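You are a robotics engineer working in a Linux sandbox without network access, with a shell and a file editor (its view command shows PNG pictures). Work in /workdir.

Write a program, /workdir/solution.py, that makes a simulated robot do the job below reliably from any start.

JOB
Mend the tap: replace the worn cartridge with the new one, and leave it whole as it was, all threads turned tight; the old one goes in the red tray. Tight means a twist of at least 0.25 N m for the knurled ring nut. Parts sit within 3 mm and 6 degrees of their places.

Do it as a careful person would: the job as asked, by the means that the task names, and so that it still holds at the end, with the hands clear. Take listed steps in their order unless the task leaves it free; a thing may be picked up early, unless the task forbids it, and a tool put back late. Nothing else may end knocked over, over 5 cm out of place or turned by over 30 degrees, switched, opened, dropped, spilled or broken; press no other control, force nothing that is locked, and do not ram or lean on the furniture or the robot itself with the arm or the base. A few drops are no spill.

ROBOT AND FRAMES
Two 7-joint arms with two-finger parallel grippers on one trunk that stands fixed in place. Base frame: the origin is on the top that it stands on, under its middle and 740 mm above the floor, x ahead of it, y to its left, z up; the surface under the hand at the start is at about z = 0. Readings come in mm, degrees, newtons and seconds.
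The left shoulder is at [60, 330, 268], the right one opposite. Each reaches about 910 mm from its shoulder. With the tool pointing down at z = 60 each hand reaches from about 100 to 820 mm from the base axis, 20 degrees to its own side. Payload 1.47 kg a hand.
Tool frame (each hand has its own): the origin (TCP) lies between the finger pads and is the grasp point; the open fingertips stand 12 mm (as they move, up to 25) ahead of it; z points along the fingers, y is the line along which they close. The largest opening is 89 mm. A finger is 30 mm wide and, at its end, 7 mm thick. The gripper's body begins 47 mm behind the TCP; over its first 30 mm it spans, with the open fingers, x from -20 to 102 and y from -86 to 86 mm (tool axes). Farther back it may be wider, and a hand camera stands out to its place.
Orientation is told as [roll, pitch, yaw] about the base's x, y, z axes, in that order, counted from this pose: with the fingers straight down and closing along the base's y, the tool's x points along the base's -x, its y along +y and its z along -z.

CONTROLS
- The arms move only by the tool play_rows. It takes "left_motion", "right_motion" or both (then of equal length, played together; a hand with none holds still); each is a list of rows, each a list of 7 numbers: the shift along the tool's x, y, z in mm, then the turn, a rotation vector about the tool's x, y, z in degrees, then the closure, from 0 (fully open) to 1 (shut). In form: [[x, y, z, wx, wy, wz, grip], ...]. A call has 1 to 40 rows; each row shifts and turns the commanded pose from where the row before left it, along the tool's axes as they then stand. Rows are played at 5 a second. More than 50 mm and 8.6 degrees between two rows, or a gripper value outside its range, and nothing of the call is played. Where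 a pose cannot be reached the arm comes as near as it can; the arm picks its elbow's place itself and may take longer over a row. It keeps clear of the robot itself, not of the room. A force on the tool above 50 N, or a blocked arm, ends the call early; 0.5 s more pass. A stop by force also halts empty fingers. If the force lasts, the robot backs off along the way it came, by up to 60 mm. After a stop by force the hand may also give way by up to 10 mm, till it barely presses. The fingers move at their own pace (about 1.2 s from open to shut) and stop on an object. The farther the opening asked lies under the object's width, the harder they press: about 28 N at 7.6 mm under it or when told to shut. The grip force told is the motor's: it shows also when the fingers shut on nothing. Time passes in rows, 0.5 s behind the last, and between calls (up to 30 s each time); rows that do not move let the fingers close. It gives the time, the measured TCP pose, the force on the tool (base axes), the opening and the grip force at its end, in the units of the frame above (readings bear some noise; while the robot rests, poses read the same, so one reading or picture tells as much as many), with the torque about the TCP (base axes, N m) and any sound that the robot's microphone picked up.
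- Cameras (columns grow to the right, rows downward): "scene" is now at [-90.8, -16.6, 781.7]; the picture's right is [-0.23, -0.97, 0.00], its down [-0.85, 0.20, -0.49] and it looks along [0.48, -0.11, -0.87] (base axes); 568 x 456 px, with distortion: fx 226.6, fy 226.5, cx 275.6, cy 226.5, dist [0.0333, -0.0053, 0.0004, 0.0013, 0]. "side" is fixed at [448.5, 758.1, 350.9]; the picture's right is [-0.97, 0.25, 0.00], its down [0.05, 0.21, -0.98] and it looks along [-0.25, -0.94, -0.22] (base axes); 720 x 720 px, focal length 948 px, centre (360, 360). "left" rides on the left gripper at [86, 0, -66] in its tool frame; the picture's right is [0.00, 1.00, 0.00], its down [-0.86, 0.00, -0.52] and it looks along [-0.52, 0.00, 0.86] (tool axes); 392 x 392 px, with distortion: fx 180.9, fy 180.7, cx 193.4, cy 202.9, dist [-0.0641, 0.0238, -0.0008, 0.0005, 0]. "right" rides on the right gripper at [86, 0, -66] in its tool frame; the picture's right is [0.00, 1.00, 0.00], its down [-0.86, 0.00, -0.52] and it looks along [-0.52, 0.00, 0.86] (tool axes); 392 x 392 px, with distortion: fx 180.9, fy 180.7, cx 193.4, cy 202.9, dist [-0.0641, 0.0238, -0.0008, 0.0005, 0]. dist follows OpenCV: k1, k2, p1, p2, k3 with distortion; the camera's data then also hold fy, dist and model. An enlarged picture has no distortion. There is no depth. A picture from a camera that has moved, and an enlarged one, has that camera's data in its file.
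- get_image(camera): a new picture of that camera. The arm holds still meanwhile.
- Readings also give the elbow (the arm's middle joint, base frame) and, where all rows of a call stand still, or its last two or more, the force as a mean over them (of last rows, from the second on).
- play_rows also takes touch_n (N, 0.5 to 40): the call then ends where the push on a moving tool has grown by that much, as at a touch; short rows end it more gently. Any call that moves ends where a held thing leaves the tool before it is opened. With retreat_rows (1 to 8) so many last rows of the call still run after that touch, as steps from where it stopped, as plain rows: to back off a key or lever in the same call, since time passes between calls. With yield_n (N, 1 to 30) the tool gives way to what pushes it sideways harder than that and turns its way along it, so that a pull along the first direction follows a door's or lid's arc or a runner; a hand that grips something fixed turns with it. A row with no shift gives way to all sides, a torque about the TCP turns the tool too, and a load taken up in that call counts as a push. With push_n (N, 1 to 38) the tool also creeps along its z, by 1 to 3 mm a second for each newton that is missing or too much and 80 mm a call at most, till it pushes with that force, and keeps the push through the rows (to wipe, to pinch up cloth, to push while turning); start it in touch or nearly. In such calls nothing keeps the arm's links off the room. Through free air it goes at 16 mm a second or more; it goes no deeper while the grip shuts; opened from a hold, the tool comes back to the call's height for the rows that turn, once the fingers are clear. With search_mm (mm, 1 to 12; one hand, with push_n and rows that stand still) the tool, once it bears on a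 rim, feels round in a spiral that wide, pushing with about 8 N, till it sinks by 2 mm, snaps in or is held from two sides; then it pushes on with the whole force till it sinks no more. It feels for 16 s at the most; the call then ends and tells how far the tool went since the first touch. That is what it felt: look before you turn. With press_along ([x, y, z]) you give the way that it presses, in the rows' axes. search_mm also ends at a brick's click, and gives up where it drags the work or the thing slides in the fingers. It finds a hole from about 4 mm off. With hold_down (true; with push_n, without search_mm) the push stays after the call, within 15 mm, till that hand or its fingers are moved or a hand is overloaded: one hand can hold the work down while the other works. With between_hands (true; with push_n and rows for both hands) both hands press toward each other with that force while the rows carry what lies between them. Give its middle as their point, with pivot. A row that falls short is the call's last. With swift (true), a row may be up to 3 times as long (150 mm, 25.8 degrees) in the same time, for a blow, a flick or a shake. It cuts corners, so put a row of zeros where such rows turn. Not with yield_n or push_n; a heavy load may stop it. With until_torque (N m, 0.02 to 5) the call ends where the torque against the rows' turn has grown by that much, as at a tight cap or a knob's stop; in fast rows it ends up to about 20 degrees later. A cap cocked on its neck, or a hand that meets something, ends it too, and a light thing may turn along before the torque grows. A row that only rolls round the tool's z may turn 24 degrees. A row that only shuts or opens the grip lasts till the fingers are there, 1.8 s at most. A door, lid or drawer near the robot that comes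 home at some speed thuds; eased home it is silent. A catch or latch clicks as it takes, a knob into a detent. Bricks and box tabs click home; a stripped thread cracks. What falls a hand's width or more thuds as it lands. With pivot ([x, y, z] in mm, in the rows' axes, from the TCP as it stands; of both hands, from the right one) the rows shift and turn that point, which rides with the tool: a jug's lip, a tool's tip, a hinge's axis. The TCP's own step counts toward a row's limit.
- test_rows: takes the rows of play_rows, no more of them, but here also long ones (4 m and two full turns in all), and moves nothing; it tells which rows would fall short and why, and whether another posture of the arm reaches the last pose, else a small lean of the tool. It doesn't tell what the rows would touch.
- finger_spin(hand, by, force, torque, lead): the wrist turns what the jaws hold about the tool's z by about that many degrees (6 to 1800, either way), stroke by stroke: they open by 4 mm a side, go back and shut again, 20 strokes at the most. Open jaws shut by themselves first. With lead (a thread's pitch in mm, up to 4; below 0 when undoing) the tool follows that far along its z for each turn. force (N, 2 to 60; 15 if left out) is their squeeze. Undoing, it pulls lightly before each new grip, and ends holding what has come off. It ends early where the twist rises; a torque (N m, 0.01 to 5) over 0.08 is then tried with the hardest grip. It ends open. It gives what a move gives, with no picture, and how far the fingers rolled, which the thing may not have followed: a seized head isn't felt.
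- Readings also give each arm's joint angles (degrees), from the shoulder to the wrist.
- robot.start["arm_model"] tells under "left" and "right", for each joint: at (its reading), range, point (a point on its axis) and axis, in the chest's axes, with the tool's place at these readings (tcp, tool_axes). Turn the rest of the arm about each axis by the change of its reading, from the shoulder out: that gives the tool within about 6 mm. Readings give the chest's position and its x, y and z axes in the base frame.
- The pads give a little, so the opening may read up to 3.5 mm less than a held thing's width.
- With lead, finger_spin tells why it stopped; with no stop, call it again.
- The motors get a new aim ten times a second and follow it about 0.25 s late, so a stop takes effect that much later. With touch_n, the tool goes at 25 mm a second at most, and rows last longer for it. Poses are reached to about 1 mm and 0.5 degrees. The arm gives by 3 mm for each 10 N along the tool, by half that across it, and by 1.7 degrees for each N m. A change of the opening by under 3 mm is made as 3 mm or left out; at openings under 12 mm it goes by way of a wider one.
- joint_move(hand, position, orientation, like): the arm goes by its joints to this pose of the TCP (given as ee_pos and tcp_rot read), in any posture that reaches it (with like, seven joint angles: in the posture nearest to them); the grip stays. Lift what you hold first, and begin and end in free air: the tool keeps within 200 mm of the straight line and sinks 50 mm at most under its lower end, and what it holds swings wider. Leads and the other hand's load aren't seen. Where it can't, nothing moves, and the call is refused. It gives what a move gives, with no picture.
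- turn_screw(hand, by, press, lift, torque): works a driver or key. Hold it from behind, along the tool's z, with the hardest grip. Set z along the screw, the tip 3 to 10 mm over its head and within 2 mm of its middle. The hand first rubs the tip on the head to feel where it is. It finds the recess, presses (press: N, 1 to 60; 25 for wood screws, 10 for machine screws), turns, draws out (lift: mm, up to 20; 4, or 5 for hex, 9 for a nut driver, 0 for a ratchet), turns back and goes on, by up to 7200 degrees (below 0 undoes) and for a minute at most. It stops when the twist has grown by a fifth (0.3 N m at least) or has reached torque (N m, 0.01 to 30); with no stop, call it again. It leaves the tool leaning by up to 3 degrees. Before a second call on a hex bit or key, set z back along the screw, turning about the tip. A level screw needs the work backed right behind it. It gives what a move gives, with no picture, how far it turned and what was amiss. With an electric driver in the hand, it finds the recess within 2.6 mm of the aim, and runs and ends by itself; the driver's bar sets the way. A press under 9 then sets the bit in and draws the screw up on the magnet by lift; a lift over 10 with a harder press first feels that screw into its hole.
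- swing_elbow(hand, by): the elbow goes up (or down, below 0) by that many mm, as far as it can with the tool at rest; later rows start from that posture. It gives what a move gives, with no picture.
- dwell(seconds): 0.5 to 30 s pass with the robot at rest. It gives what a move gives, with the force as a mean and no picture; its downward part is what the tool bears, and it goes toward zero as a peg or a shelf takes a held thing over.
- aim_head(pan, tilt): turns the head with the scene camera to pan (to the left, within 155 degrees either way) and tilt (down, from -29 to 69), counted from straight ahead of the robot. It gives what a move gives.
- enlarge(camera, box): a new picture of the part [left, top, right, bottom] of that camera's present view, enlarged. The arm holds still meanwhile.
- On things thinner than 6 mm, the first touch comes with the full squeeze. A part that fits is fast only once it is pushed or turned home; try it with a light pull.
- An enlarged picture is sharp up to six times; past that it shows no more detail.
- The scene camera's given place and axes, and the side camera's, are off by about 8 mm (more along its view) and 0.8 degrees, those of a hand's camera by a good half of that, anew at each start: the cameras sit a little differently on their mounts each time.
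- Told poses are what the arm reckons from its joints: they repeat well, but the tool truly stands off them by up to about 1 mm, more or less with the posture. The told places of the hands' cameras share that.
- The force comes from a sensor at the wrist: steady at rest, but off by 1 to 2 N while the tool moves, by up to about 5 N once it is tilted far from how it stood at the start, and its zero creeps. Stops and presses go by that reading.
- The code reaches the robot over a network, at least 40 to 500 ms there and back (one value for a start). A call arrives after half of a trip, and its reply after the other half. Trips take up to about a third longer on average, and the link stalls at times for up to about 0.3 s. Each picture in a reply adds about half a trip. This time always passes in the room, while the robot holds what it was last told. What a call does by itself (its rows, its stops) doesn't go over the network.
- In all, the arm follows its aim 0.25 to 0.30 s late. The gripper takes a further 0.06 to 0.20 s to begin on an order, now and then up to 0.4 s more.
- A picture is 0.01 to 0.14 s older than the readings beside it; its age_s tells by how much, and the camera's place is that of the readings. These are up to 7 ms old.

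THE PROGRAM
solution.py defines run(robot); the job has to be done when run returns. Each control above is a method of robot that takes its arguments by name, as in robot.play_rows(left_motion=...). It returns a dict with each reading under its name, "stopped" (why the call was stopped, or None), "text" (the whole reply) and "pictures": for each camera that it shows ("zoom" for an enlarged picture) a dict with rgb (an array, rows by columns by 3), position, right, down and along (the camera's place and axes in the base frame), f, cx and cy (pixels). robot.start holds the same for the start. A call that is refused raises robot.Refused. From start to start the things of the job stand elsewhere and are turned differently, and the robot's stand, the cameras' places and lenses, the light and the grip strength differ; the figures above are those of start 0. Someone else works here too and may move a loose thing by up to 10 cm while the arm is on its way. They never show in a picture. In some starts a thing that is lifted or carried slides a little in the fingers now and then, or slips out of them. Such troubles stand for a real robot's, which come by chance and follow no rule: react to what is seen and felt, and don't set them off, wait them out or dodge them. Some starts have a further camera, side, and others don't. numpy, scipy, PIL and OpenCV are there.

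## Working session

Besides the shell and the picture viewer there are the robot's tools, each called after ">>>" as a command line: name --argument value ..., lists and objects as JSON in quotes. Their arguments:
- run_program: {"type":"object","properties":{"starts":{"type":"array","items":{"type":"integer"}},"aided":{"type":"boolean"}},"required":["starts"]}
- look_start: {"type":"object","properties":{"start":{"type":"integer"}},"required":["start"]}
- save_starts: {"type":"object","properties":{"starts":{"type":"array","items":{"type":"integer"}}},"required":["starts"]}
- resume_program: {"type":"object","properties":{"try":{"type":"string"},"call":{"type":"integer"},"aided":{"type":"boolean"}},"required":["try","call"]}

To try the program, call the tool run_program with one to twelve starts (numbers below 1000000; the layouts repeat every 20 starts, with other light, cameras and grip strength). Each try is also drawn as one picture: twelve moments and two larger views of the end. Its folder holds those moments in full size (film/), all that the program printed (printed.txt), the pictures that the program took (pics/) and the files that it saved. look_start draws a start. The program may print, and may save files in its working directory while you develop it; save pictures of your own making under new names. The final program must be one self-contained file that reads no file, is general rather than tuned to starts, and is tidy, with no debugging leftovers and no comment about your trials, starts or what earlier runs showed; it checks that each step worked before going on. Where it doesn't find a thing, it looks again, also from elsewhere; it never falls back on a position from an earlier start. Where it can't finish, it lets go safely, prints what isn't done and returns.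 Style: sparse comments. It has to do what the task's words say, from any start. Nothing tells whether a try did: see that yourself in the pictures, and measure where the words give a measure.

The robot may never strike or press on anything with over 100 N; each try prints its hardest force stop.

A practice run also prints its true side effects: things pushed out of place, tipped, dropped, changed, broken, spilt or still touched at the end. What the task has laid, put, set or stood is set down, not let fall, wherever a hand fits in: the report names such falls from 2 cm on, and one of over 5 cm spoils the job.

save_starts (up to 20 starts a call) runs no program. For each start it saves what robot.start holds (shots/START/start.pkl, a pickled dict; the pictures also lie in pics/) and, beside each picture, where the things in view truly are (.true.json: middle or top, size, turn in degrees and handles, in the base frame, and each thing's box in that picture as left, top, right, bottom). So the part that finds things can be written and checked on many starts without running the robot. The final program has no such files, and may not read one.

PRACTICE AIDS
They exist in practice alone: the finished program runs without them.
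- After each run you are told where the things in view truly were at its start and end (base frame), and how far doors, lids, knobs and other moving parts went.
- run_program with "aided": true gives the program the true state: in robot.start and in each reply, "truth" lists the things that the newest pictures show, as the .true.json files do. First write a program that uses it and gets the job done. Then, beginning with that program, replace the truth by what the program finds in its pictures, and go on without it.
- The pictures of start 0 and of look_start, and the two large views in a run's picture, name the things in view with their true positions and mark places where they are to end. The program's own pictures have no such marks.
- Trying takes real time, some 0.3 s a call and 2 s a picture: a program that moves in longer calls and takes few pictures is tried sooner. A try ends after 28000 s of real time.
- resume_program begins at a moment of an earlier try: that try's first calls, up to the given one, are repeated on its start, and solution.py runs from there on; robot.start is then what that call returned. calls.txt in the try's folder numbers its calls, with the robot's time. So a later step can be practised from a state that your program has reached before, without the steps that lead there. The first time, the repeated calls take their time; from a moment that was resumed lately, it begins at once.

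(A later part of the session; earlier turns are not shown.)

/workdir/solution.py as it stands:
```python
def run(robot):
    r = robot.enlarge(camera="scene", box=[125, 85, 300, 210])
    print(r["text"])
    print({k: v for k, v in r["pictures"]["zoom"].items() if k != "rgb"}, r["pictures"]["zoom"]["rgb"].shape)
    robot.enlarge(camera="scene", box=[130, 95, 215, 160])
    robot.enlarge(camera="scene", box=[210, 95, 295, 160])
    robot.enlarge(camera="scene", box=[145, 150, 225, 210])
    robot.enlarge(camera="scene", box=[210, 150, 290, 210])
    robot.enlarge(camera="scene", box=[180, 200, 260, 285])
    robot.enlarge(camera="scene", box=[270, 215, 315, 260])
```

>>> run_program --starts '[2]'

```text
start 2: the program ran to its end; ended at 1 s after 7 calls; force stops 0; side effects: none; picture: runs/002_start2/film.png
truly, at the start (base frame, mm): new cartridge middle [202.0, -14.0, 39.0], turned 87.0 degrees; chrome dome middle [170.0, 200.0, 122.0], turned -90.0 degrees; mixer lever middle [136.0, 200.0, 158.0], turned -90.0 degrees; scrap top [173.0, -155.0, 4.0], turned -76.0 degrees; leaflet middle [413.0, 230.0, 133.0], turned -89.0 degrees
truly, at the end (base frame, mm): new cartridge middle [202.0, -14.0, 39.0], turned 87.0 degrees; chrome dome middle [170.0, 200.0, 122.0], turned -90.0 degrees; mixer lever middle [136.0, 200.0, 158.0], turned -90.0 degrees; scrap top [173.0, -155.0, 4.0], turned -76.0 degrees; leaflet middle [413.0, 230.0, 133.0], turned -89.0 degrees
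3.27 times; it has an f, cx and cy of its own
{'position': array([-96.1,   6.4, 775.8]), 'right': array([ 0.0997, -0.995 ,  0.    ]), 'down': array([-0.9063, -0.0908, -0.4127]), 'along': array([ 0.4107,  0.0412, -0.9109]), 'f': 921.2, 'cx': 488.3, 'cy': 482.5, 'age_s': 0.048} (453, 568, 3)
```

```bash
cd /workdir; ls -R runs/002_start2 | head -50; cat runs/002_start2/calls.txt
```

```text
runs/002_start2:
calls.txt
film
film.png
pics
printed.txt
solution.py

runs/002_start2/film:
00_0s.png
01_0s.png
02_0s.png
03_0s.png
04_0s.png
05_0s.png
06_1s.png
07_1s.png
08_1s.png
09_1s.png
10_1s.png
11_1s.png

runs/002_start2/pics:
000_left.json
000_left.png
000_right.json
000_right.png
000_scene.json
000_scene.png
000_side.json
000_side.png
001_zoom.json
001_zoom.png
002_zoom.json
002_zoom.png
003_zoom.json
003_zoom.png
004_zoom.json
004_zoom.png
005_zoom.json
005_zoom.png
006_zoom.json
006_zoom.png
007_zoom.json
007_zoom.png
1 0.1 s enlarge
2 0.2 s enlarge
3 0.3 s enlarge
4 0.5 s enlarge
5 0.6 s enlarge
6 0.7 s enlarge
7 0.8 s enlarge
```

```bash
cd /workdir; cat > /workdir/mont.py <<'E'
import sys
from PIL import Image, ImageDraw
def mont(files, out, cols=3, scale=1.0):
    ims=[Image.open(f).convert('RGB') for f in files]
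    if scale!=1: ims=[i.resize((int(i.width*scale),int(i.height*scale)),Image.LANCZOS) for i in ims]
    w=max(i.width for i in ims); h=max(i.height for i in ims)
    rows=(len(ims)+cols-1)//cols
    W=Image.new('RGB',(w*cols,h*rows))
    d=ImageDraw.Draw(W)
    for k,i in enumerate(ims):
        W.paste(i,(w*(k%cols),h*(k//cols)))
        d.text((w*(k%cols)+3,h*(k//cols)+3),files[k].replace('runs/','').replace('pics/','').replace('.png',''),fill=(255,255,0))
    W.save(out)
if __name__=='__main__':
    mont(sys.argv[4:],sys.argv[1],int(sys.argv[2]),float(sys.argv[3]))
E
python3 mont.py /tmp/a.png 3 1 runs/002_start2/pics/00[2-7]_zoom.png
```

```text
(no output)
```

View /tmp/a.png

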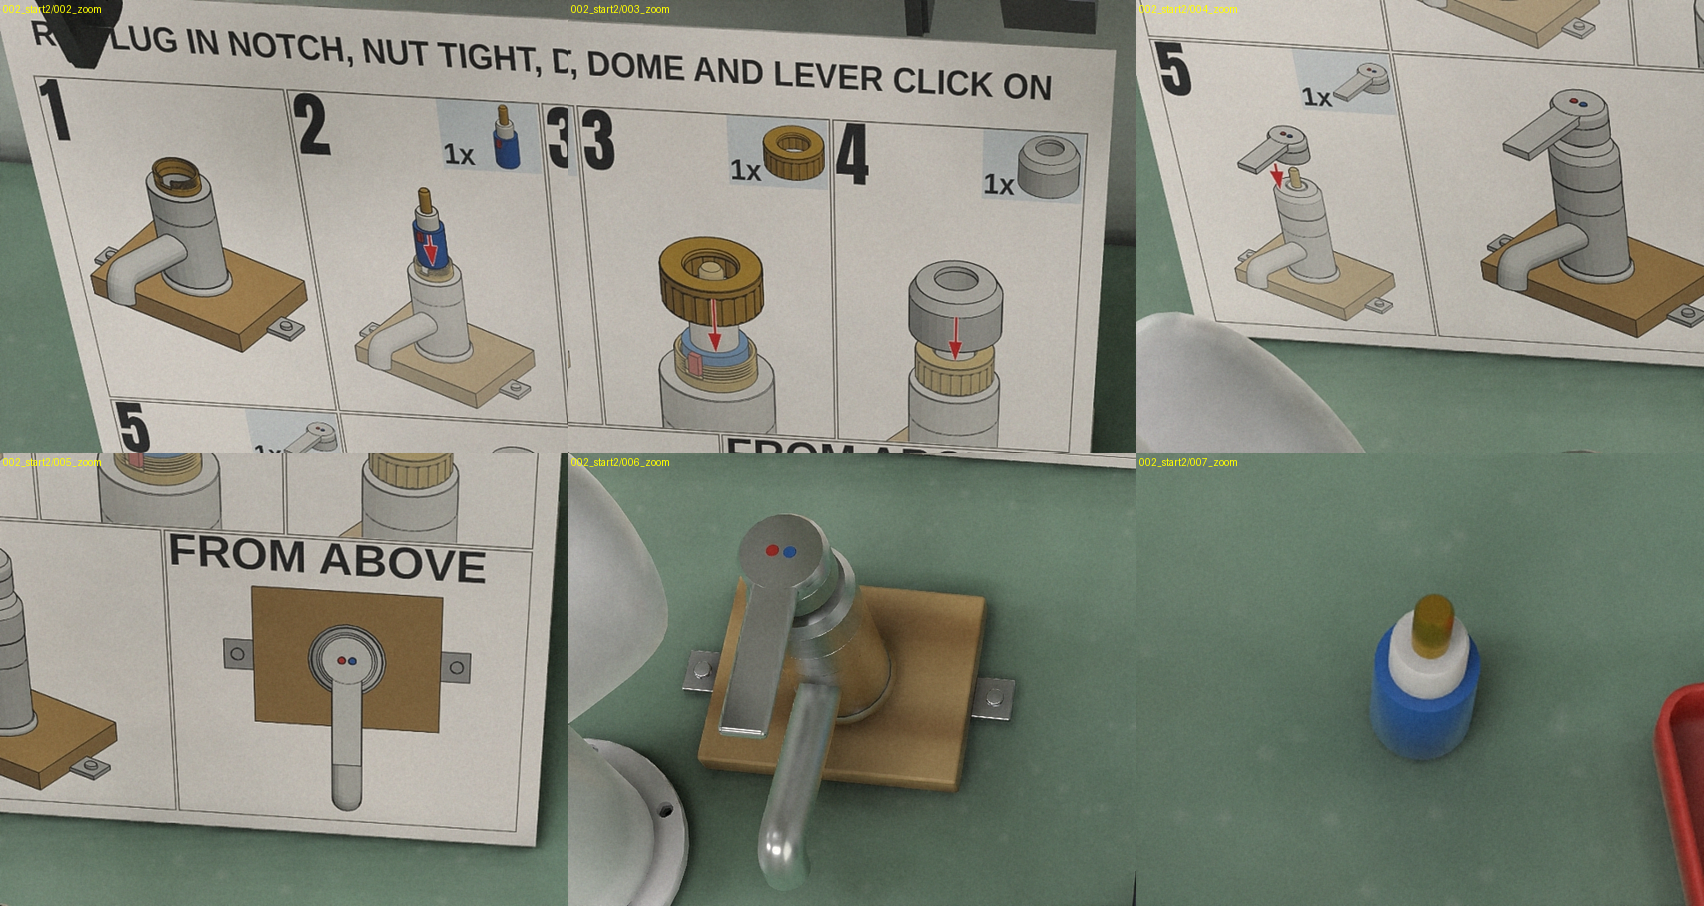

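```bash
cd /workdir; mkdir -p dev; cat > dev/lib.py <<'E'
import math, pickle
import numpy as np, cv2
from scipy.spatial.transform import Rotation as Rot
np.set_printoptions(precision=2, suppress=True, linewidth=160)
DOWN = np.diag([-1.0, 1.0, -1.0])
def rot(yaw=0.0, pitch=0.0, roll=0.0):
    return Rot.from_euler("xyz", [roll, pitch, yaw], degrees=True).as_matrix() @ DOWN
def rpy(R):
    return Rot.from_matrix(R @ DOWN).as_euler("xyz", degrees=True)
def truth(r):
    t = r["truth"]
    if isinstance(t, dict): t = t.get("things", t)
    return {x["name"]: x for x in t}
class Hand:
    def __init__(s, robot, side):
        s.robot, s.side = robot, side
        s.take(robot.start); s.sync(); s.grip = max(0, 1 - s.width / 88.8)
    def take(s, r):
        s.r = r
        g = lambda k: r[s.side + "_" + k]
        s.pos = np.array(g("ee_pos"), float); s.rpy = np.array(g("tcp_rot"), float)
        s.force = np.array(g("contact_force"), float); s.torque = np.array(g("ft_torque"), float)
        s.width = g("gripper_width"); s.gf = g("grasp_force"); s.q = np.array(g("joint angles"))
        return r
    def sync(s):
        s.p = s.pos.copy(); s.R = rot(s.rpy[2], s.rpy[1], s.rpy[0])
    def show(s, tag=""):
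        extra = [l for l in s.r["text"].split("\n") if not l.startswith(("t:", "left_", "right_", "chest", "head"))]
        print(f"{tag}: t={s.r['t']:.1f} pos={s.pos} rpy={s.rpy} cmd={s.p} F={s.force} T={s.torque} w={s.width} gf={s.gf} stop={s.r['stopped']}", extra or "")
    def rows(s, p, R, grip, step, turn):
        d = np.asarray(p, float) - s.p
        w = Rot.from_matrix(s.R.T @ R).as_rotvec()
        n = max(1, math.ceil(max(np.linalg.norm(d) / step, np.degrees(np.linalg.norm(w)) / turn)))
        out, Rk = [], s.R
        for k in range(n):
            out.append([*map(float, Rk.T @ d / n), *map(float, np.degrees(w / n)), grip])
            Rk = Rk @ Rot.from_rotvec(w / n).as_matrix()
        return out
    def play(s, rows, **kw):
        return s.take(s.robot.play_rows(**{s.side + "_motion": rows}, **kw))
    def go(s, p=None, R=None, grip=None, step=35, turn=8, hold=0, **kw):
        p = s.p if p is None else np.asarray(p, float); R = s.R if R is None else R
        if grip is not None: s.grip = grip
        rows = s.rows(p, R, s.grip, step, turn) + [[0, 0, 0, 0, 0, 0, s.grip]] * hold
        for i in range(0, len(rows), 40):
            r = s.play(rows[i:i + 40], **kw)
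            if r["stopped"]:
                s.sync(); return r
        s.p, s.R = p.copy(), R
        return r
    def jaw(s, mm, hold=1):
        s.grip = float(np.clip(1 - mm / 88.8, 0, 1))
        return s.play([[0, 0, 0, 0, 0, 0, s.grip]] * (1 + hold))
def project(pic, P):
    d = np.asarray(P, float) - pic["position"]
    x, y, z = d @ pic["right"], d @ pic["down"], d @ pic["along"]
    x, y = x / z, y / z
    if "dist" in pic:
        k1, k2, p1, p2, k3 = pic["dist"]; r2 = x * x + y * y; g = 1 + k1 * r2 + k2 * r2 ** 2 + k3 * r2 ** 3
        x, y = x * g + 2 * p1 * x * y + p2 * (r2 + 2 * x * x), y * g + p1 * (r2 + 2 * y * y) + 2 * p2 * x * y
    return np.stack([pic["f"] * x + pic["cx"], pic.get("fy", pic["f"]) * y + pic["cy"]], -1)
def zoom(robot, cam, pic, P, half):
    u, v = project(pic, P); h = half * pic["f"] / ((np.asarray(P) - pic["position"]) @ pic["along"])
    return robot.enlarge(camera=cam, box=[int(u - h), int(v - h), int(u + h), int(v + h)])
E
cat > dev/e1.py <<'E'
def run(robot):
    T = truth(robot.start)
    tap = np.array(T["chrome dome"]["centre"]); tap[2] = 0
    side = robot.start["pictures"]["side"]
    zoom(robot, "side", side, tap + [-30, 0, 95], 100)
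    zoom(robot, "side", side, T["new cartridge"]["centre"], 50)
    L, R = Hand(robot, "left"), Hand(robot, "right")
    L.go([300, 400, 380], rot(0)); L.show("L park")
    r = R.go(tap + [0, 0, 300], rot(0)); R.show("above"); print(list(r["pictures"]), list(r), R.q)
    r = R.go(tap + [0, 0, 215], rot(0)); R.show("above"); print(R.q)
    pic = robot.get_image(camera="right")["pictures"]["right"]
    zoom(robot, "right", pic, tap + [0, 0, 171], 40)
    for yaw in (-90, -180):
        R.go(None, rot(yaw)); R.show("yaw"); print(R.q)
        pic = robot.get_image(camera="right")["pictures"]["right"]
        zoom(robot, "right", pic, tap + [0, 0, 171], 40)
    R.go(None, rot(-90)); R.go(None, rot(0)); R.show("back"); print(R.q)
    R.jaw(60); R.show("jaw")
    R.go(tap + [0, 0, 166], step=15, touch_n=5); R.show("down")
    R.jaw(0, 3); R.show("shut")
    robot.get_image(camera="right")
    zoom(robot, "side", side, tap + [-30, 0, 150], 80)
    for k in range(10):
        R.go(R.p + [0, 0, 1.5], hold=2); R.show("pull")
    R.go(R.p + [0, 0, 30], hold=2, step=10); R.show("lifted")
    robot.get_image(camera="right")
    zoom(robot, "side", side, tap + [-30, 0, 170], 80)
E
cat > mk <<'E'
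#!/bin/sh
cat /workdir/dev/lib.py "$@" > /workdir/solution.py
E
chmod +x mk; ./mk dev/e1.py
```

```text
(no output)
```

>>> run_program --starts '[1]' --aided true

```text
start 1: the program ran to its end; ended at 47 s after 33 calls; force stops 0; side effects: tp lever is still touched; picture: runs/003_start1/film.png
truly, at the start (base frame, mm): new cartridge middle [393.0, 35.0, 39.0], turned 47.0 degrees; chrome dome middle [220.0, 150.0, 122.0], turned -90.0 degrees; mixer lever middle [186.0, 150.0, 158.0], turned -90.0 degrees; worn cartridge middle [218.0, 150.0, 121.0], turned -90.0 degrees; scrap top [271.0, -191.0, 4.0], turned -107.0 degrees; leaflet middle [462.0, 320.0, 133.0], turned -106.0 degrees; red tray middle [271.0, -191.0, 13.0], turned -107.0 degrees
truly, at the end (base frame, mm): new cartridge middle [393.0, 35.0, 39.0], turned 47.0 degrees; chrome dome middle [220.0, 150.0, 122.0], turned -90.0 degrees; mixer lever middle [186.0, 150.0, 202.0], turned -90.0 degrees; worn cartridge middle [219.0, 150.0, 121.0], turned -90.0 degrees; scrap top [271.0, -191.0, 4.0], turned -107.0 degrees; leaflet middle [462.0, 320.0, 133.0], turned -106.0 degrees; red tray middle [271.0, -191.0, 13.0], turned -107.0 degrees
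1 0. ] cmd=[220. 150. 166.] F=[0.1 0.2 0.3] T=[-0.02  0.02  0.  ] w=41.7 gf=27.7 stop=None ["right joints allow a turn about the tool's z of: [280.0, -70.0]"]
pull: t=30.9 pos=[219.7 149.9 166.7] rpy=[0.  0.1 0. ] cmd=[220.  150.  167.5] F=[ 0.5  1.3 -2.6] T=[-0.03  0.03  0.  ] w=41.7 gf=27.9 stop=None ["right joints allow a turn about the tool's z of: [280.0, -70.0]"]
pull: t=32.3 pos=[219.7 149.9 166.7] rpy=[0.  0.1 0. ] cmd=[220. 150. 169.] F=[ 1.   2.9 -6.8] T=[0.03 0.   0.  ] w=41.7 gf=28.1 stop=None ["right joints allow a turn about the tool's z of: [280.0, -70.0]"]
pull: t=33.8 pos=[219.7 149.9 166.7] rpy=[0.  0.1 0. ] cmd=[220.  150.  170.5] F=[ 1.3  3.9 -8.7] T=[ 0.05 -0.03  0.  ] w=41.7 gf=27.6 stop=None ["right joints allow a turn about the tool's z of: [280.0, -70.0]"]
pull: t=35.2 pos=[219.7 149.9 166.7] rpy=[0.  0.2 0. ] cmd=[220. 150. 172.] F=[  1.9   6.  -12.5] T=[ 0.1  -0.06  0.01] w=41.7 gf=27.5 stop=None ["right joints allow a turn about the tool's z of: [280.0, -70.0]"]
pull: t=36.7 pos=[219.7 149.8 173.4] rpy=[0.1 0.1 0. ] cmd=[220.  150.  173.5] F=[ 0.3  0.2 -1.2] T=[-0.02  0.03 -0.01] w=41.7 gf=27.8 stop=None ["right joints allow a turn about the tool's z of: [280.0, -70.0]", 'heard: pop']
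pull: t=38.1 pos=[219.6 150.  175. ] rpy=[0.1 0.1 0. ] cmd=[220. 150. 175.] F=[ 0.1  0.2 -1.3] T=[-0.03  0.   -0.01] w=41.7 gf=28.4 stop=None ["right joints allow a turn about the tool's z of: [280.0, -70.0]"]
pull: t=39.5 pos=[219.7 149.7 176.5] rpy=[0.1 0.1 0. ] cmd=[220.  150.  176.5] F=[ 0.3  0.2 -1.2] T=[-0.04  0.02 -0.01] w=41.7 gf=28.2 stop=None ["right joints allow a turn about the tool's z of: [280.0, -70.0]"]
pull: t=41.0 pos=[219.7 149.7 178. ] rpy=[0.1 0.1 0. ] cmd=[220. 150. 178.] F=[ 0.1  0.2 -1.4] T=[-0.04  0.   -0.01] w=41.7 gf=28.5 stop=None ["right joints allow a turn about the tool's z of: [280.0, -70.0]"]
pull: t=42.5 pos=[219.7 149.7 179.4] rpy=[0.1 0.1 0. ] cmd=[220.  150.  179.5] F=[ 0.   0.1 -1.4] T=[-0.02 -0.01  0.01] w=41.7 gf=27.7 stop=None ["right joints allow a turn about the tool's z of: [280.0, -70.0]"]
pull: t=43.9 pos=[219.5 149.7 181.2] rpy=[0.1 0.1 0. ] cmd=[220. 150. 181.] F=[ 0.2  0.2 -1.2] T=[-0.02  0.01  0.  ] w=41.7 gf=27.6 stop=None ["right joints allow a turn about the tool's z of: [280.0, -70.0]"]
lifted: t=45.8 pos=[219.6 149.5 211.6] rpy=[0.1 0.1 0. ] cmd=[220. 150. 211.] F=[ 0.1  0.  -1.2] T=[-0.01 -0.01  0.  ] w=41.7 gf=27.7 stop=None ["right joints allow a turn about the tool's z of: [280.0, -70.0]"]
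```

```bash
cd /workdir; cut -c1-600 runs/003_start1/printed.txt | head -22; ls runs/003_start1/pics | grep png; python3 mont.py /tmp/a.png 3 0.9 runs/003_start1/pics/*zoom.png
```

```text
L park: t=2.3 pos=[299.8 400.5 380.1] rpy=[-0.1 -0.1 -0.1] cmd=[300. 400. 380.] F=[ 0.2  0.1 -0.2] T=[-0.01  0.04  0.  ] w=88.9 gf=0.0 stop=None ["left joints allow a turn about the tool's z of: [80.0, -360.0]"]
above: t=4.5 pos=[219.7 150.3 300. ] rpy=[-0.1  0.   0. ] cmd=[220. 150. 300.] F=[0.3 0.5 0.2] T=[-0.06  0.05 -0.02] w=88.9 gf=0.0 stop=None ["right joints allow a turn about the tool's z of: [280.0, -70.0]"]
[] ['stopped', 'text', 't', 'left_ee_pos', 'left_tcp_rot', 'left_contact_force', 'left_ft_torque', 'left_gripper_width', 'left_grasp_force', 'left_joint angles', 'left_elbow', 'right_ee_pos', 'right_tcp_rot', 'right_contact_force', 'right_ft_torque', 'right_gripper_width', 'right_grasp_force', 'right_joint angles', 'right_elbow', "right joints allow a turn about the tool's z of", 'chest position', 'chest axes', 'head pan, tilt', 'truth', 'pictures'] [  52.4    5.7   20.3   98.7   -2.1   76.1 -106.8]
above: t=6.0 pos=[219.9 149.9 214.7] rpy=[0. 0. 0.] cmd=[220. 150. 215.] F=[-0.2 -0.2 -0.1] T=[ 0.   -0.02  0.01] w=88.9 gf=0.1 stop=None ["right joints allow a turn about the tool's z of: [280.0, -70.0]"]
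[  52.     8.    20.7  110.    -3.2   62.5 -106.1]
yaw: t=10.0 pos=[220.1 149.6 215.9] rpy=[ -0.1   0.  -90.1] cmd=[220. 150. 215.] F=[0.3 0.3 0.1] T=[-0.05  0.05  0.  ] w=88.9 gf=0.1 stop=None ["right joints allow a turn about the tool's z of: [190.0, -160.0]"]
[ 55.8   7.8  16.5 110.   -2.4  62.6 -16.6]
yaw: t=14.2 pos=[219.4 149.8 215.1] rpy=[ -0.1   0.  179.7] cmd=[220. 150. 215.] F=[-0.1  0.2  0. ] T=[-0.04 -0.01  0.  ] w=88.9 gf=0.1 stop=None ["right joints allow a turn about the tool's z of: [100.0, -250.0]"]
[ 59.6   7.6  12.6 110.2  -1.8  62.3  73.3]
back: t=21.6 pos=[219.6 150.1 215.3] rpy=[0.  0.1 0.1] cmd=[220. 150. 215.] F=[0.2 0.  0.2] T=[0.   0.03 0.  ] w=88.9 gf=0.0 stop=None ["right joints allow a turn about the tool's z of: [280.0, -70.0]"]
[  52.     8.    20.6  110.    -3.    62.5 -106.3]
jaw: t=23.5 pos=[219.6 150.2 215.2] rpy=[0.  0.1 0. ] cmd=[220. 150. 215.] F=[0.2 0.  0.1] T=[0.01 0.03 0.  ] w=60.1 gf=0.0 stop=None ["right joints allow a turn about the tool's z of: [280.0, -70.0]"]
down: t=26.3 pos=[219.6 149.6 166.2] rpy=[0.  0.1 0. ] cmd=[220. 150. 166.] F=[ 0.1  0.1 -0.1] T=[-0.02  0.02  0.  ] w=60.1 gf=0.0 stop=None ["right joints allow a turn about the tool's z of: [280.0, -70.0]"]
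shut: t=28.6 pos=[219.7 149.9 166.7] rpy=[0.  0.1 0. ] cmd=[220. 150. 166.] F=[0.1 0.2 0.3] T=[-0.02  0.02  0.  ] w=41.7 gf=27.7 stop=None ["right joints allow a turn about the tool's z of: [280.0, -70.0]"]
pull: t=30.9 pos=[219.7 149.9 166.7] rpy=[0.  0.1 0. ] cmd=[220.  150.  167.5] F=[ 0.5  1.3 -2.6] T=[-0.03  0.03  0.  ] w=41.7 gf=27.9 stop=None ["right joints allow a turn about the tool's z of: [280.0, -70.0]"]
pull: t=32.3 pos=[219.7 149.9 166.7] rpy=[0.  0.1 0. ] cmd=[220. 150. 169.] F=[ 1.   2.9 -6.8] T=[0.03 0.   0.  ] w=41.7 gf=28.1 stop=None ["right joints allow a turn about the tool's z of: [280.0, -70.0]"]
pull: t=33.8 pos=[219.7 149.9 166.7] rpy=[0.  0.1 0. ] cmd=[220.  150.  170.5] F=[ 1.3  3.9 -8.7] T=[ 0.05 -0.03  0.  ] w=41.7 gf=27.6 stop=None ["right joints allow a turn about the tool's z of: [280.0, -70.0]"]
pull: t=35.2 pos=[219.7 149.9 166.7] rpy=[0.  0.2 0. ] cmd=[220. 150. 172.] F=[  1.9   6.  -12.5] T=[ 0.1  -0.06  0.01] w=41.7 gf=27.5 stop=None ["right joints allow a turn about the tool's z of: [280.0, -70.0]"]
pull: t=36.7 pos=[219.7 149.8 173.4] rpy=[0.1 0.1 0. ] cmd=[220.  150.  173.5] F=[ 0.3  0.2 -1.2] T=[-0.02  0.03 -0.01] w=41.7 gf=27.8 stop=None ["right joints allow a turn about the tool's z of: [280.0, -70.0]", 'heard: pop']
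pull: t=38.1 pos=[219.6 150.  175. ] rpy=[0.1 0.1 0. ] cmd=[220. 150. 175.] F=[ 0.1  0.2 -1.3] T=[-0.03  0.   -0.01] w=41.7 gf=28.4 stop=None ["right joints allow a turn about the tool's z of: [280.0, -70.0]"]
pull: t=39.5 pos=[219.7 149.7 176.5] rpy=[0.1 0.1 0. ] cmd=[220.  150.  176.5] F=[ 0.3  0.2 -1.2] T=[-0.04  0.02 -0.01] w=41.7 gf=28.2 stop=None ["right joints allow a turn about the tool's z of: [280.0, -70.0]"]
pull: t=41.0 pos=[219.7 149.7 178. ] rpy=[0.1 0.1 0. ] cmd=[220. 150. 178.] F=[ 0.1  0.2 -1.4] T=[-0.04  0.   -0.01] w=41.7 gf=28.5 stop=None ["right joints allow a turn about the tool's z of: [280.0, -70.0]"]
000_left.png
000_right.png
000_scene.png
000_side.png
001_zoom.png
002_zoom.png
007_right.png
008_zoom.png
010_right.png
011_zoom.png
014_right.png
015_zoom.png
023_right.png
024_zoom.png
039_right.png
040_zoom.png
```

View /tmp/a.png

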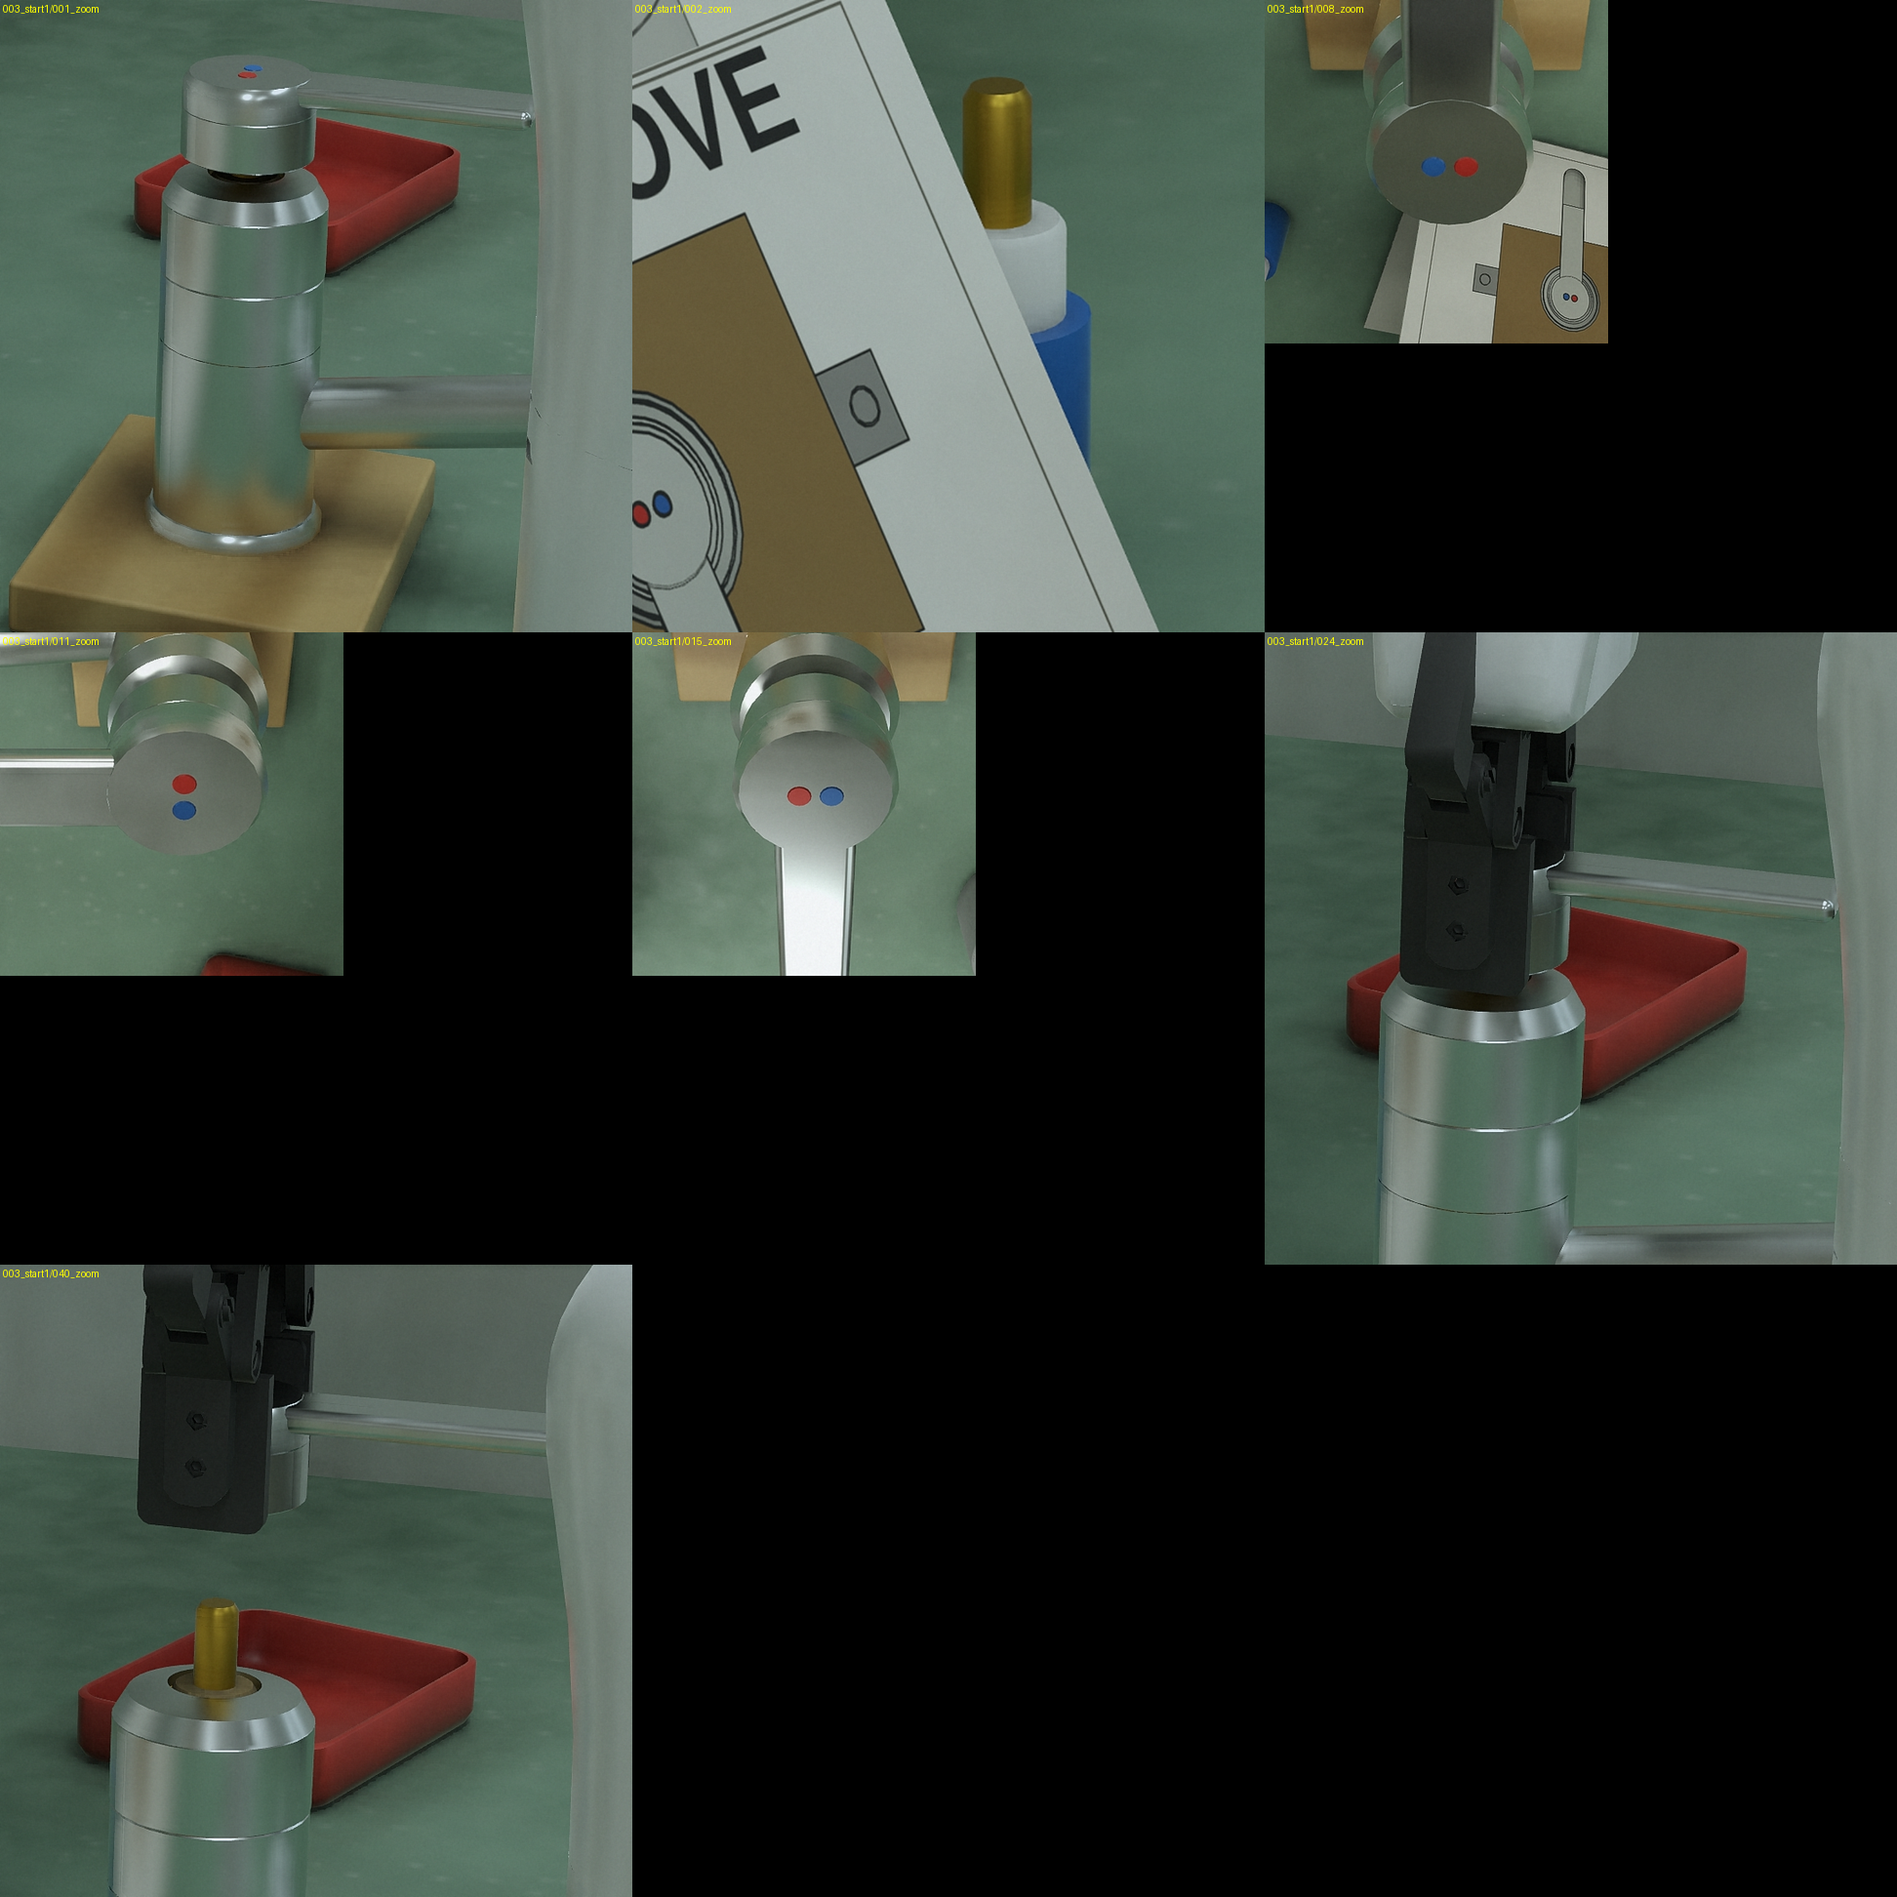

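```bash
cd /workdir; sed -i 's/if not l.startswith(("t:", "left_", "right_", "chest", "head"))/if not l.startswith(("t:", "left_", "right_", "chest", "head", "left j", "right j"))/' dev/lib.py; cat > dev/e2.py <<'E'
def run(robot):
    side = robot.get_image(camera="side")["pictures"]["side"]
    tap = np.array([220., 150, 0])
    R = Hand(robot, "right"); R.grip = 1
    a = np.array([270., -60, 0])
    R.go(a + [0, 0, 215], rot(0)); R.go(a + [0, 0, 40]); R.show("pre")
    R.go(a + [0, 0, 15], step=2, touch_n=3); R.show("touch")
    zoom(robot, "side", side, a + [-30, 0, 20], 70)
    R.jaw(60); R.show("open")
    R.go(a + [0, 0, 80], step=10); R.show("up")
    zoom(robot, "side", side, a + [-30, 0, 20], 70)
    r = robot.get_image(camera="right"); print(truth(r).get("mixer lever"))
    R.go(a + [0, 0, 200], rot(0), grip=1 - 70 / 88.8); R.go(tap + [0, 0, 200])
    R.go(tap + [0, 0, 131], step=15, touch_n=5); R.show("down")
    R.jaw(0, 3); R.show("shut")
    zoom(robot, "side", side, tap + [0, 0, 130], 60)
    for k in range(4):
        R.go(R.p + [0, 0, 3], hold=2); R.show("pull")
    R.go(tap + [0, 0, 200], hold=2, step=10); R.show("lifted")
    zoom(robot, "side", side, tap + [0, 0, 150], 70)
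    robot.get_image(camera="right")
    b = np.array([170., -20, 0])
    R.go(b + [0, 0, 200]); R.go(b + [0, 0, 40])
    R.go(b + [0, 0, 15], step=2, touch_n=3); R.show("touch")
    R.jaw(70); R.go(b + [0, 0, 80], step=10)
    r = robot.get_image(camera="right"); print(truth(r).get("chrome dome"))
    R.go(b + [0, 0, 200]); R.go(tap + [0, 0, 200])
    r = robot.get_image(camera="right"); print(truth(r))
    zoom(robot, "right", r["pictures"]["right"], tap + [0, 0, 125], 40)
    zoom(robot, "side", side, tap + [0, 0, 130], 40)
E
./mk dev/e2.py
```

```text
(no output)
```

>>> resume_program --try "runs/003_start1" --call 33 --aided true

```text
start 1: the program ran to its end; ended at 96 s after 32 calls; force stops 0; side effects: none; picture: runs/004_start1/film.png
truly, at the start (base frame, mm): new cartridge middle [393.0, 35.0, 39.0], turned 47.0 degrees; chrome dome middle [220.0, 150.0, 122.0], turned -90.0 degrees; mixer lever middle [186.0, 150.0, 158.0], turned -90.0 degrees; worn cartridge middle [218.0, 150.0, 121.0], turned -90.0 degrees; scrap top [271.0, -191.0, 4.0], turned -107.0 degrees; leaflet middle [462.0, 320.0, 133.0], turned -106.0 degrees; red tray middle [271.0, -191.0, 13.0], turned -107.0 degrees
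truly, at the end (base frame, mm): new cartridge middle [393.0, 35.0, 39.0], turned 47.0 degrees; knurled ring nut middle [220.0, 150.0, 117.0], turned -90.0 degrees; chrome dome middle [171.0, -20.0, 17.0], turned -90.0 degrees; mixer lever middle [239.0, -59.0, 14.0], turned -90.0 degrees; worn cartridge middle [219.0, 150.0, 121.0], turned -90.0 degrees; scrap top [271.0, -191.0, 4.0], turned -107.0 degrees; leaflet middle [462.0, 320.0, 133.0], turned -106.0 degrees; red tray middle [271.0, -191.0, 13.0], turned -107.0 degrees
 rpy=[-0.2 -0.2  0. ] cmd=[220. 150. 134.] F=[ 1.1  3.3 -5.7] T=[ 0.06 -0.03 -0.01] w=50.3 gf=27.2 stop=None 
pull: t=74.0 pos=[219.8 149.9 131.4] rpy=[-0.1 -0.2  0. ] cmd=[220. 150. 137.] F=[  2.1   6.5 -11.6] T=[ 0.14 -0.07 -0.02] w=50.3 gf=27.1 stop=None 
pull: t=75.4 pos=[219.6 150.  140.4] rpy=[-0.2 -0.2  0. ] cmd=[220. 150. 140.] F=[0.1 0.1 0.2] T=[-0.02  0.01 -0.01] w=50.3 gf=27.3 stop=None ['heard: pop']
pull: t=76.9 pos=[219.6 149.8 143.2] rpy=[-0.2 -0.3  0. ] cmd=[220. 150. 143.] F=[ 0.   0.1 -0.1] T=[-0.03 -0.01 -0.01] w=50.3 gf=26.9 stop=None 
lifted: t=79.3 pos=[219.5 149.6 200.1] rpy=[-0.2 -0.3  0. ] cmd=[220. 150. 200.] F=[ 0.2  0.1 -0.5] T=[-0.01  0.01 -0.01] w=50.3 gf=27.1 stop=None 
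touch: t=86.5 pos=[170.8 -19.8  31.3] rpy=[ 0.  -0.1  0. ] cmd=[170.8 -19.8  31.3] F=[-0.4 -0.2  0.6] T=[ 0.   -0.01 -0.02] w=50.3 gf=27.3 stop=stopped in row 7 (right hand): the force on the tool changed by as much as was asked; the commanded pose now lies on the row's line, as far along as the tool got ["stopped in row 7 (right hand): the force on the tool changed by as much as was asked; the commanded pose now lies on the row's line, as far along as the tool got"]
{'name': 'chrome dome', 'centre': [171.0, -20.0, 17.0], 'size': [51.0, 51.0, 33.0], 'yaw': -90.0, 'tilt': 0, 'foot_top_z': [0.0, 33.0]}
{'new cartridge': {'name': 'new cartridge', 'centre': [393.0, 35.0, 39.0], 'size': [30.0, 33.0, 78.0], 'yaw': 47.0, 'tilt': 0, 'foot_top_z': [0.0, 78.0]}, 'knurled ring nut': {'name': 'knurled ring nut', 'centre': [220.0, 150.0, 117.0], 'size': [44.0, 44.0, 18.0], 'yaw': -90.0, 'tilt': 0, 'foot_top_z': [108.0, 126.0]}, 'chrome dome': {'name': 'chrome dome', 'centre': [171.0, -20.0, 17.0], 'size': [51.0, 51.0, 33.0], 'yaw': -90.0, 'tilt': 0, 'foot_top_z': [0.0, 33.0]}, 'mixer lever': {'name': 'mixer lever', 'centre': [239.0, -59.0, 14.0], 'size': [42.0, 109.0, 27.0], 'yaw': -90.0, 'tilt': 0, 'foot_top_z': [0.0, 27.0]}, 'worn cartridge': {'name': 'worn cartridge', 'centre': [219.0, 150.0, 121.0], 'size': [30.0, 33.0, 78.0], 'yaw': -90.0, 'tilt': 0, 'foot_top_z': [82.0, 160.0]}, 'scrap': {'name': 'scrap', 'top': [271.0, -191.0, 4.0], 'size': [124.0, 94.0], 'yaw': -107.0}, 'leaflet': {'name': 'leaflet', 'centre': [462.0, 320.0, 133.0], 'size': [420.0, 193.0, 265.0], 'yaw': -106.0, 'tilt': 0, 'foot_top_z': [0.0, 265.0]}, 'red tray': {'name': 'red tray', 'centre': [271.0, -191.0, 13.0], 'size': [130.0, 100.0, 25.0], 'yaw': -107.0, 'tilt': 0, 'foot_top_z': [0.0, 25.0]}}
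```

```bash
cd /workdir; cut -c1-230 runs/004_start1/printed.txt | head -9; ls runs/004_start1/pics | grep png | tr '\n' ' '; tail -3 runs/004_start1/calls.txt;  python3 - <<'E'
from PIL import Image
import glob
fs=sorted(glob.glob('/workdir/runs/004_start1/pics/*.png'))
fs=[f for f in fs if ('zoom' in f or 'right' in f) and '/000' not in f]
W=Image.new('RGB',(420*5,420*((len(fs)+4)//5)))
for k,f in enumerate(fs): W.paste(Image.open(f).resize((420,420),Image.LANCZOS),(420*(k%5),420*(k//5)))
W.save('/tmp/a.png'); print(fs)
E
```

```text
pre: t=51.2 pos=[270.  -59.6  40.2] rpy=[0.  0.1 0. ] cmd=[270. -60.  40.] F=[ 0.2  0.2 -1. ] T=[-0.03  0.01  0.  ] w=41.7 gf=28.3 stop=None 
touch: t=54.2 pos=[270.3 -59.6  24.3] rpy=[0.  0.1 0. ] cmd=[270.3 -59.6  24.3] F=[ 0.  -0.1  0.2] T=[-0.02  0.    0.  ] w=41.7 gf=27.8 stop=stopped in row 10 (right hand): the force on the tool changed by as much as was asked; th
open: t=56.3 pos=[270.3 -59.6  24.3] rpy=[0.  0.1 0. ] cmd=[270.3 -59.6  24.3] F=[0.2 0.1 0. ] T=[-0.01  0.02  0.  ] w=60.5 gf=0.1 stop=None 
up: t=58.3 pos=[269.3 -60.   80.2] rpy=[0.  0.1 0. ] cmd=[270. -60.  80.] F=[ 0.3  0.  -0.3] T=[-0.02  0.03 -0.01] w=60.5 gf=0.0 stop=None 
{'name': 'mixer lever', 'centre': [238.0, -59.0, 14.0], 'size': [42.0, 109.0, 27.0], 'yaw': -90.0, 'tilt': 0, 'foot_top_z': [0.0, 27.0]}
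down: t=68.4 pos=[219.7 150.4 131.4] rpy=[-0.1 -0.3  0. ] cmd=[220. 150. 131.] F=[0.  0.1 0.2] T=[-0.02  0.   -0.01] w=70.6 gf=0.0 stop=None 
shut: t=70.7 pos=[219.8 150.  131.4] rpy=[-0.2 -0.3  0. ] cmd=[220. 150. 131.] F=[0.  0.  0.3] T=[-0.01  0.   -0.02] w=50.3 gf=27.7 stop=None 
pull: t=72.5 pos=[219.8 149.9 131.4] rpy=[-0.2 -0.2  0. ] cmd=[220. 150. 134.] F=[ 1.1  3.3 -5.7] T=[ 0.06 -0.03 -0.01] w=50.3 gf=27.2 stop=None 
pull: t=74.0 pos=[219.8 149.9 131.4] rpy=[-0.1 -0.2  0. ] cmd=[220. 150. 137.] F=[  2.1   6.5 -11.6] T=[ 0.14 -0.07 -0.02] w=50.3 gf=27.1 stop=None 
041_zoom.png 042_side.png 047_zoom.png 051_zoom.png 052_right.png 059_zoom.png 066_zoom.png 067_right.png 075_right.png 079_right.png 080_zoom.png 081_zoom.png 63 94.8 s get_image
64 95.2 s enlarge
65 95.6 s enlarge
['/workdir/runs/004_start1/pics/041_zoom.png', '/workdir/runs/004_start1/pics/047_zoom.png', '/workdir/runs/004_start1/pics/051_zoom.png', '/workdir/runs/004_start1/pics/052_right.png', '/workdir/runs/004_start1/pics/059_zoom.png', '/workdir/runs/004_start1/pics/066_zoom.png', '/workdir/runs/004_start1/pics/067_right.png', '/workdir/runs/004_start1/pics/075_right.png', '/workdir/runs/004_start1/pics/079_right.png', '/workdir/runs/004_start1/pics/080_zoom.png', '/workdir/runs/004_start1/pics/081_zoom.png']
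```

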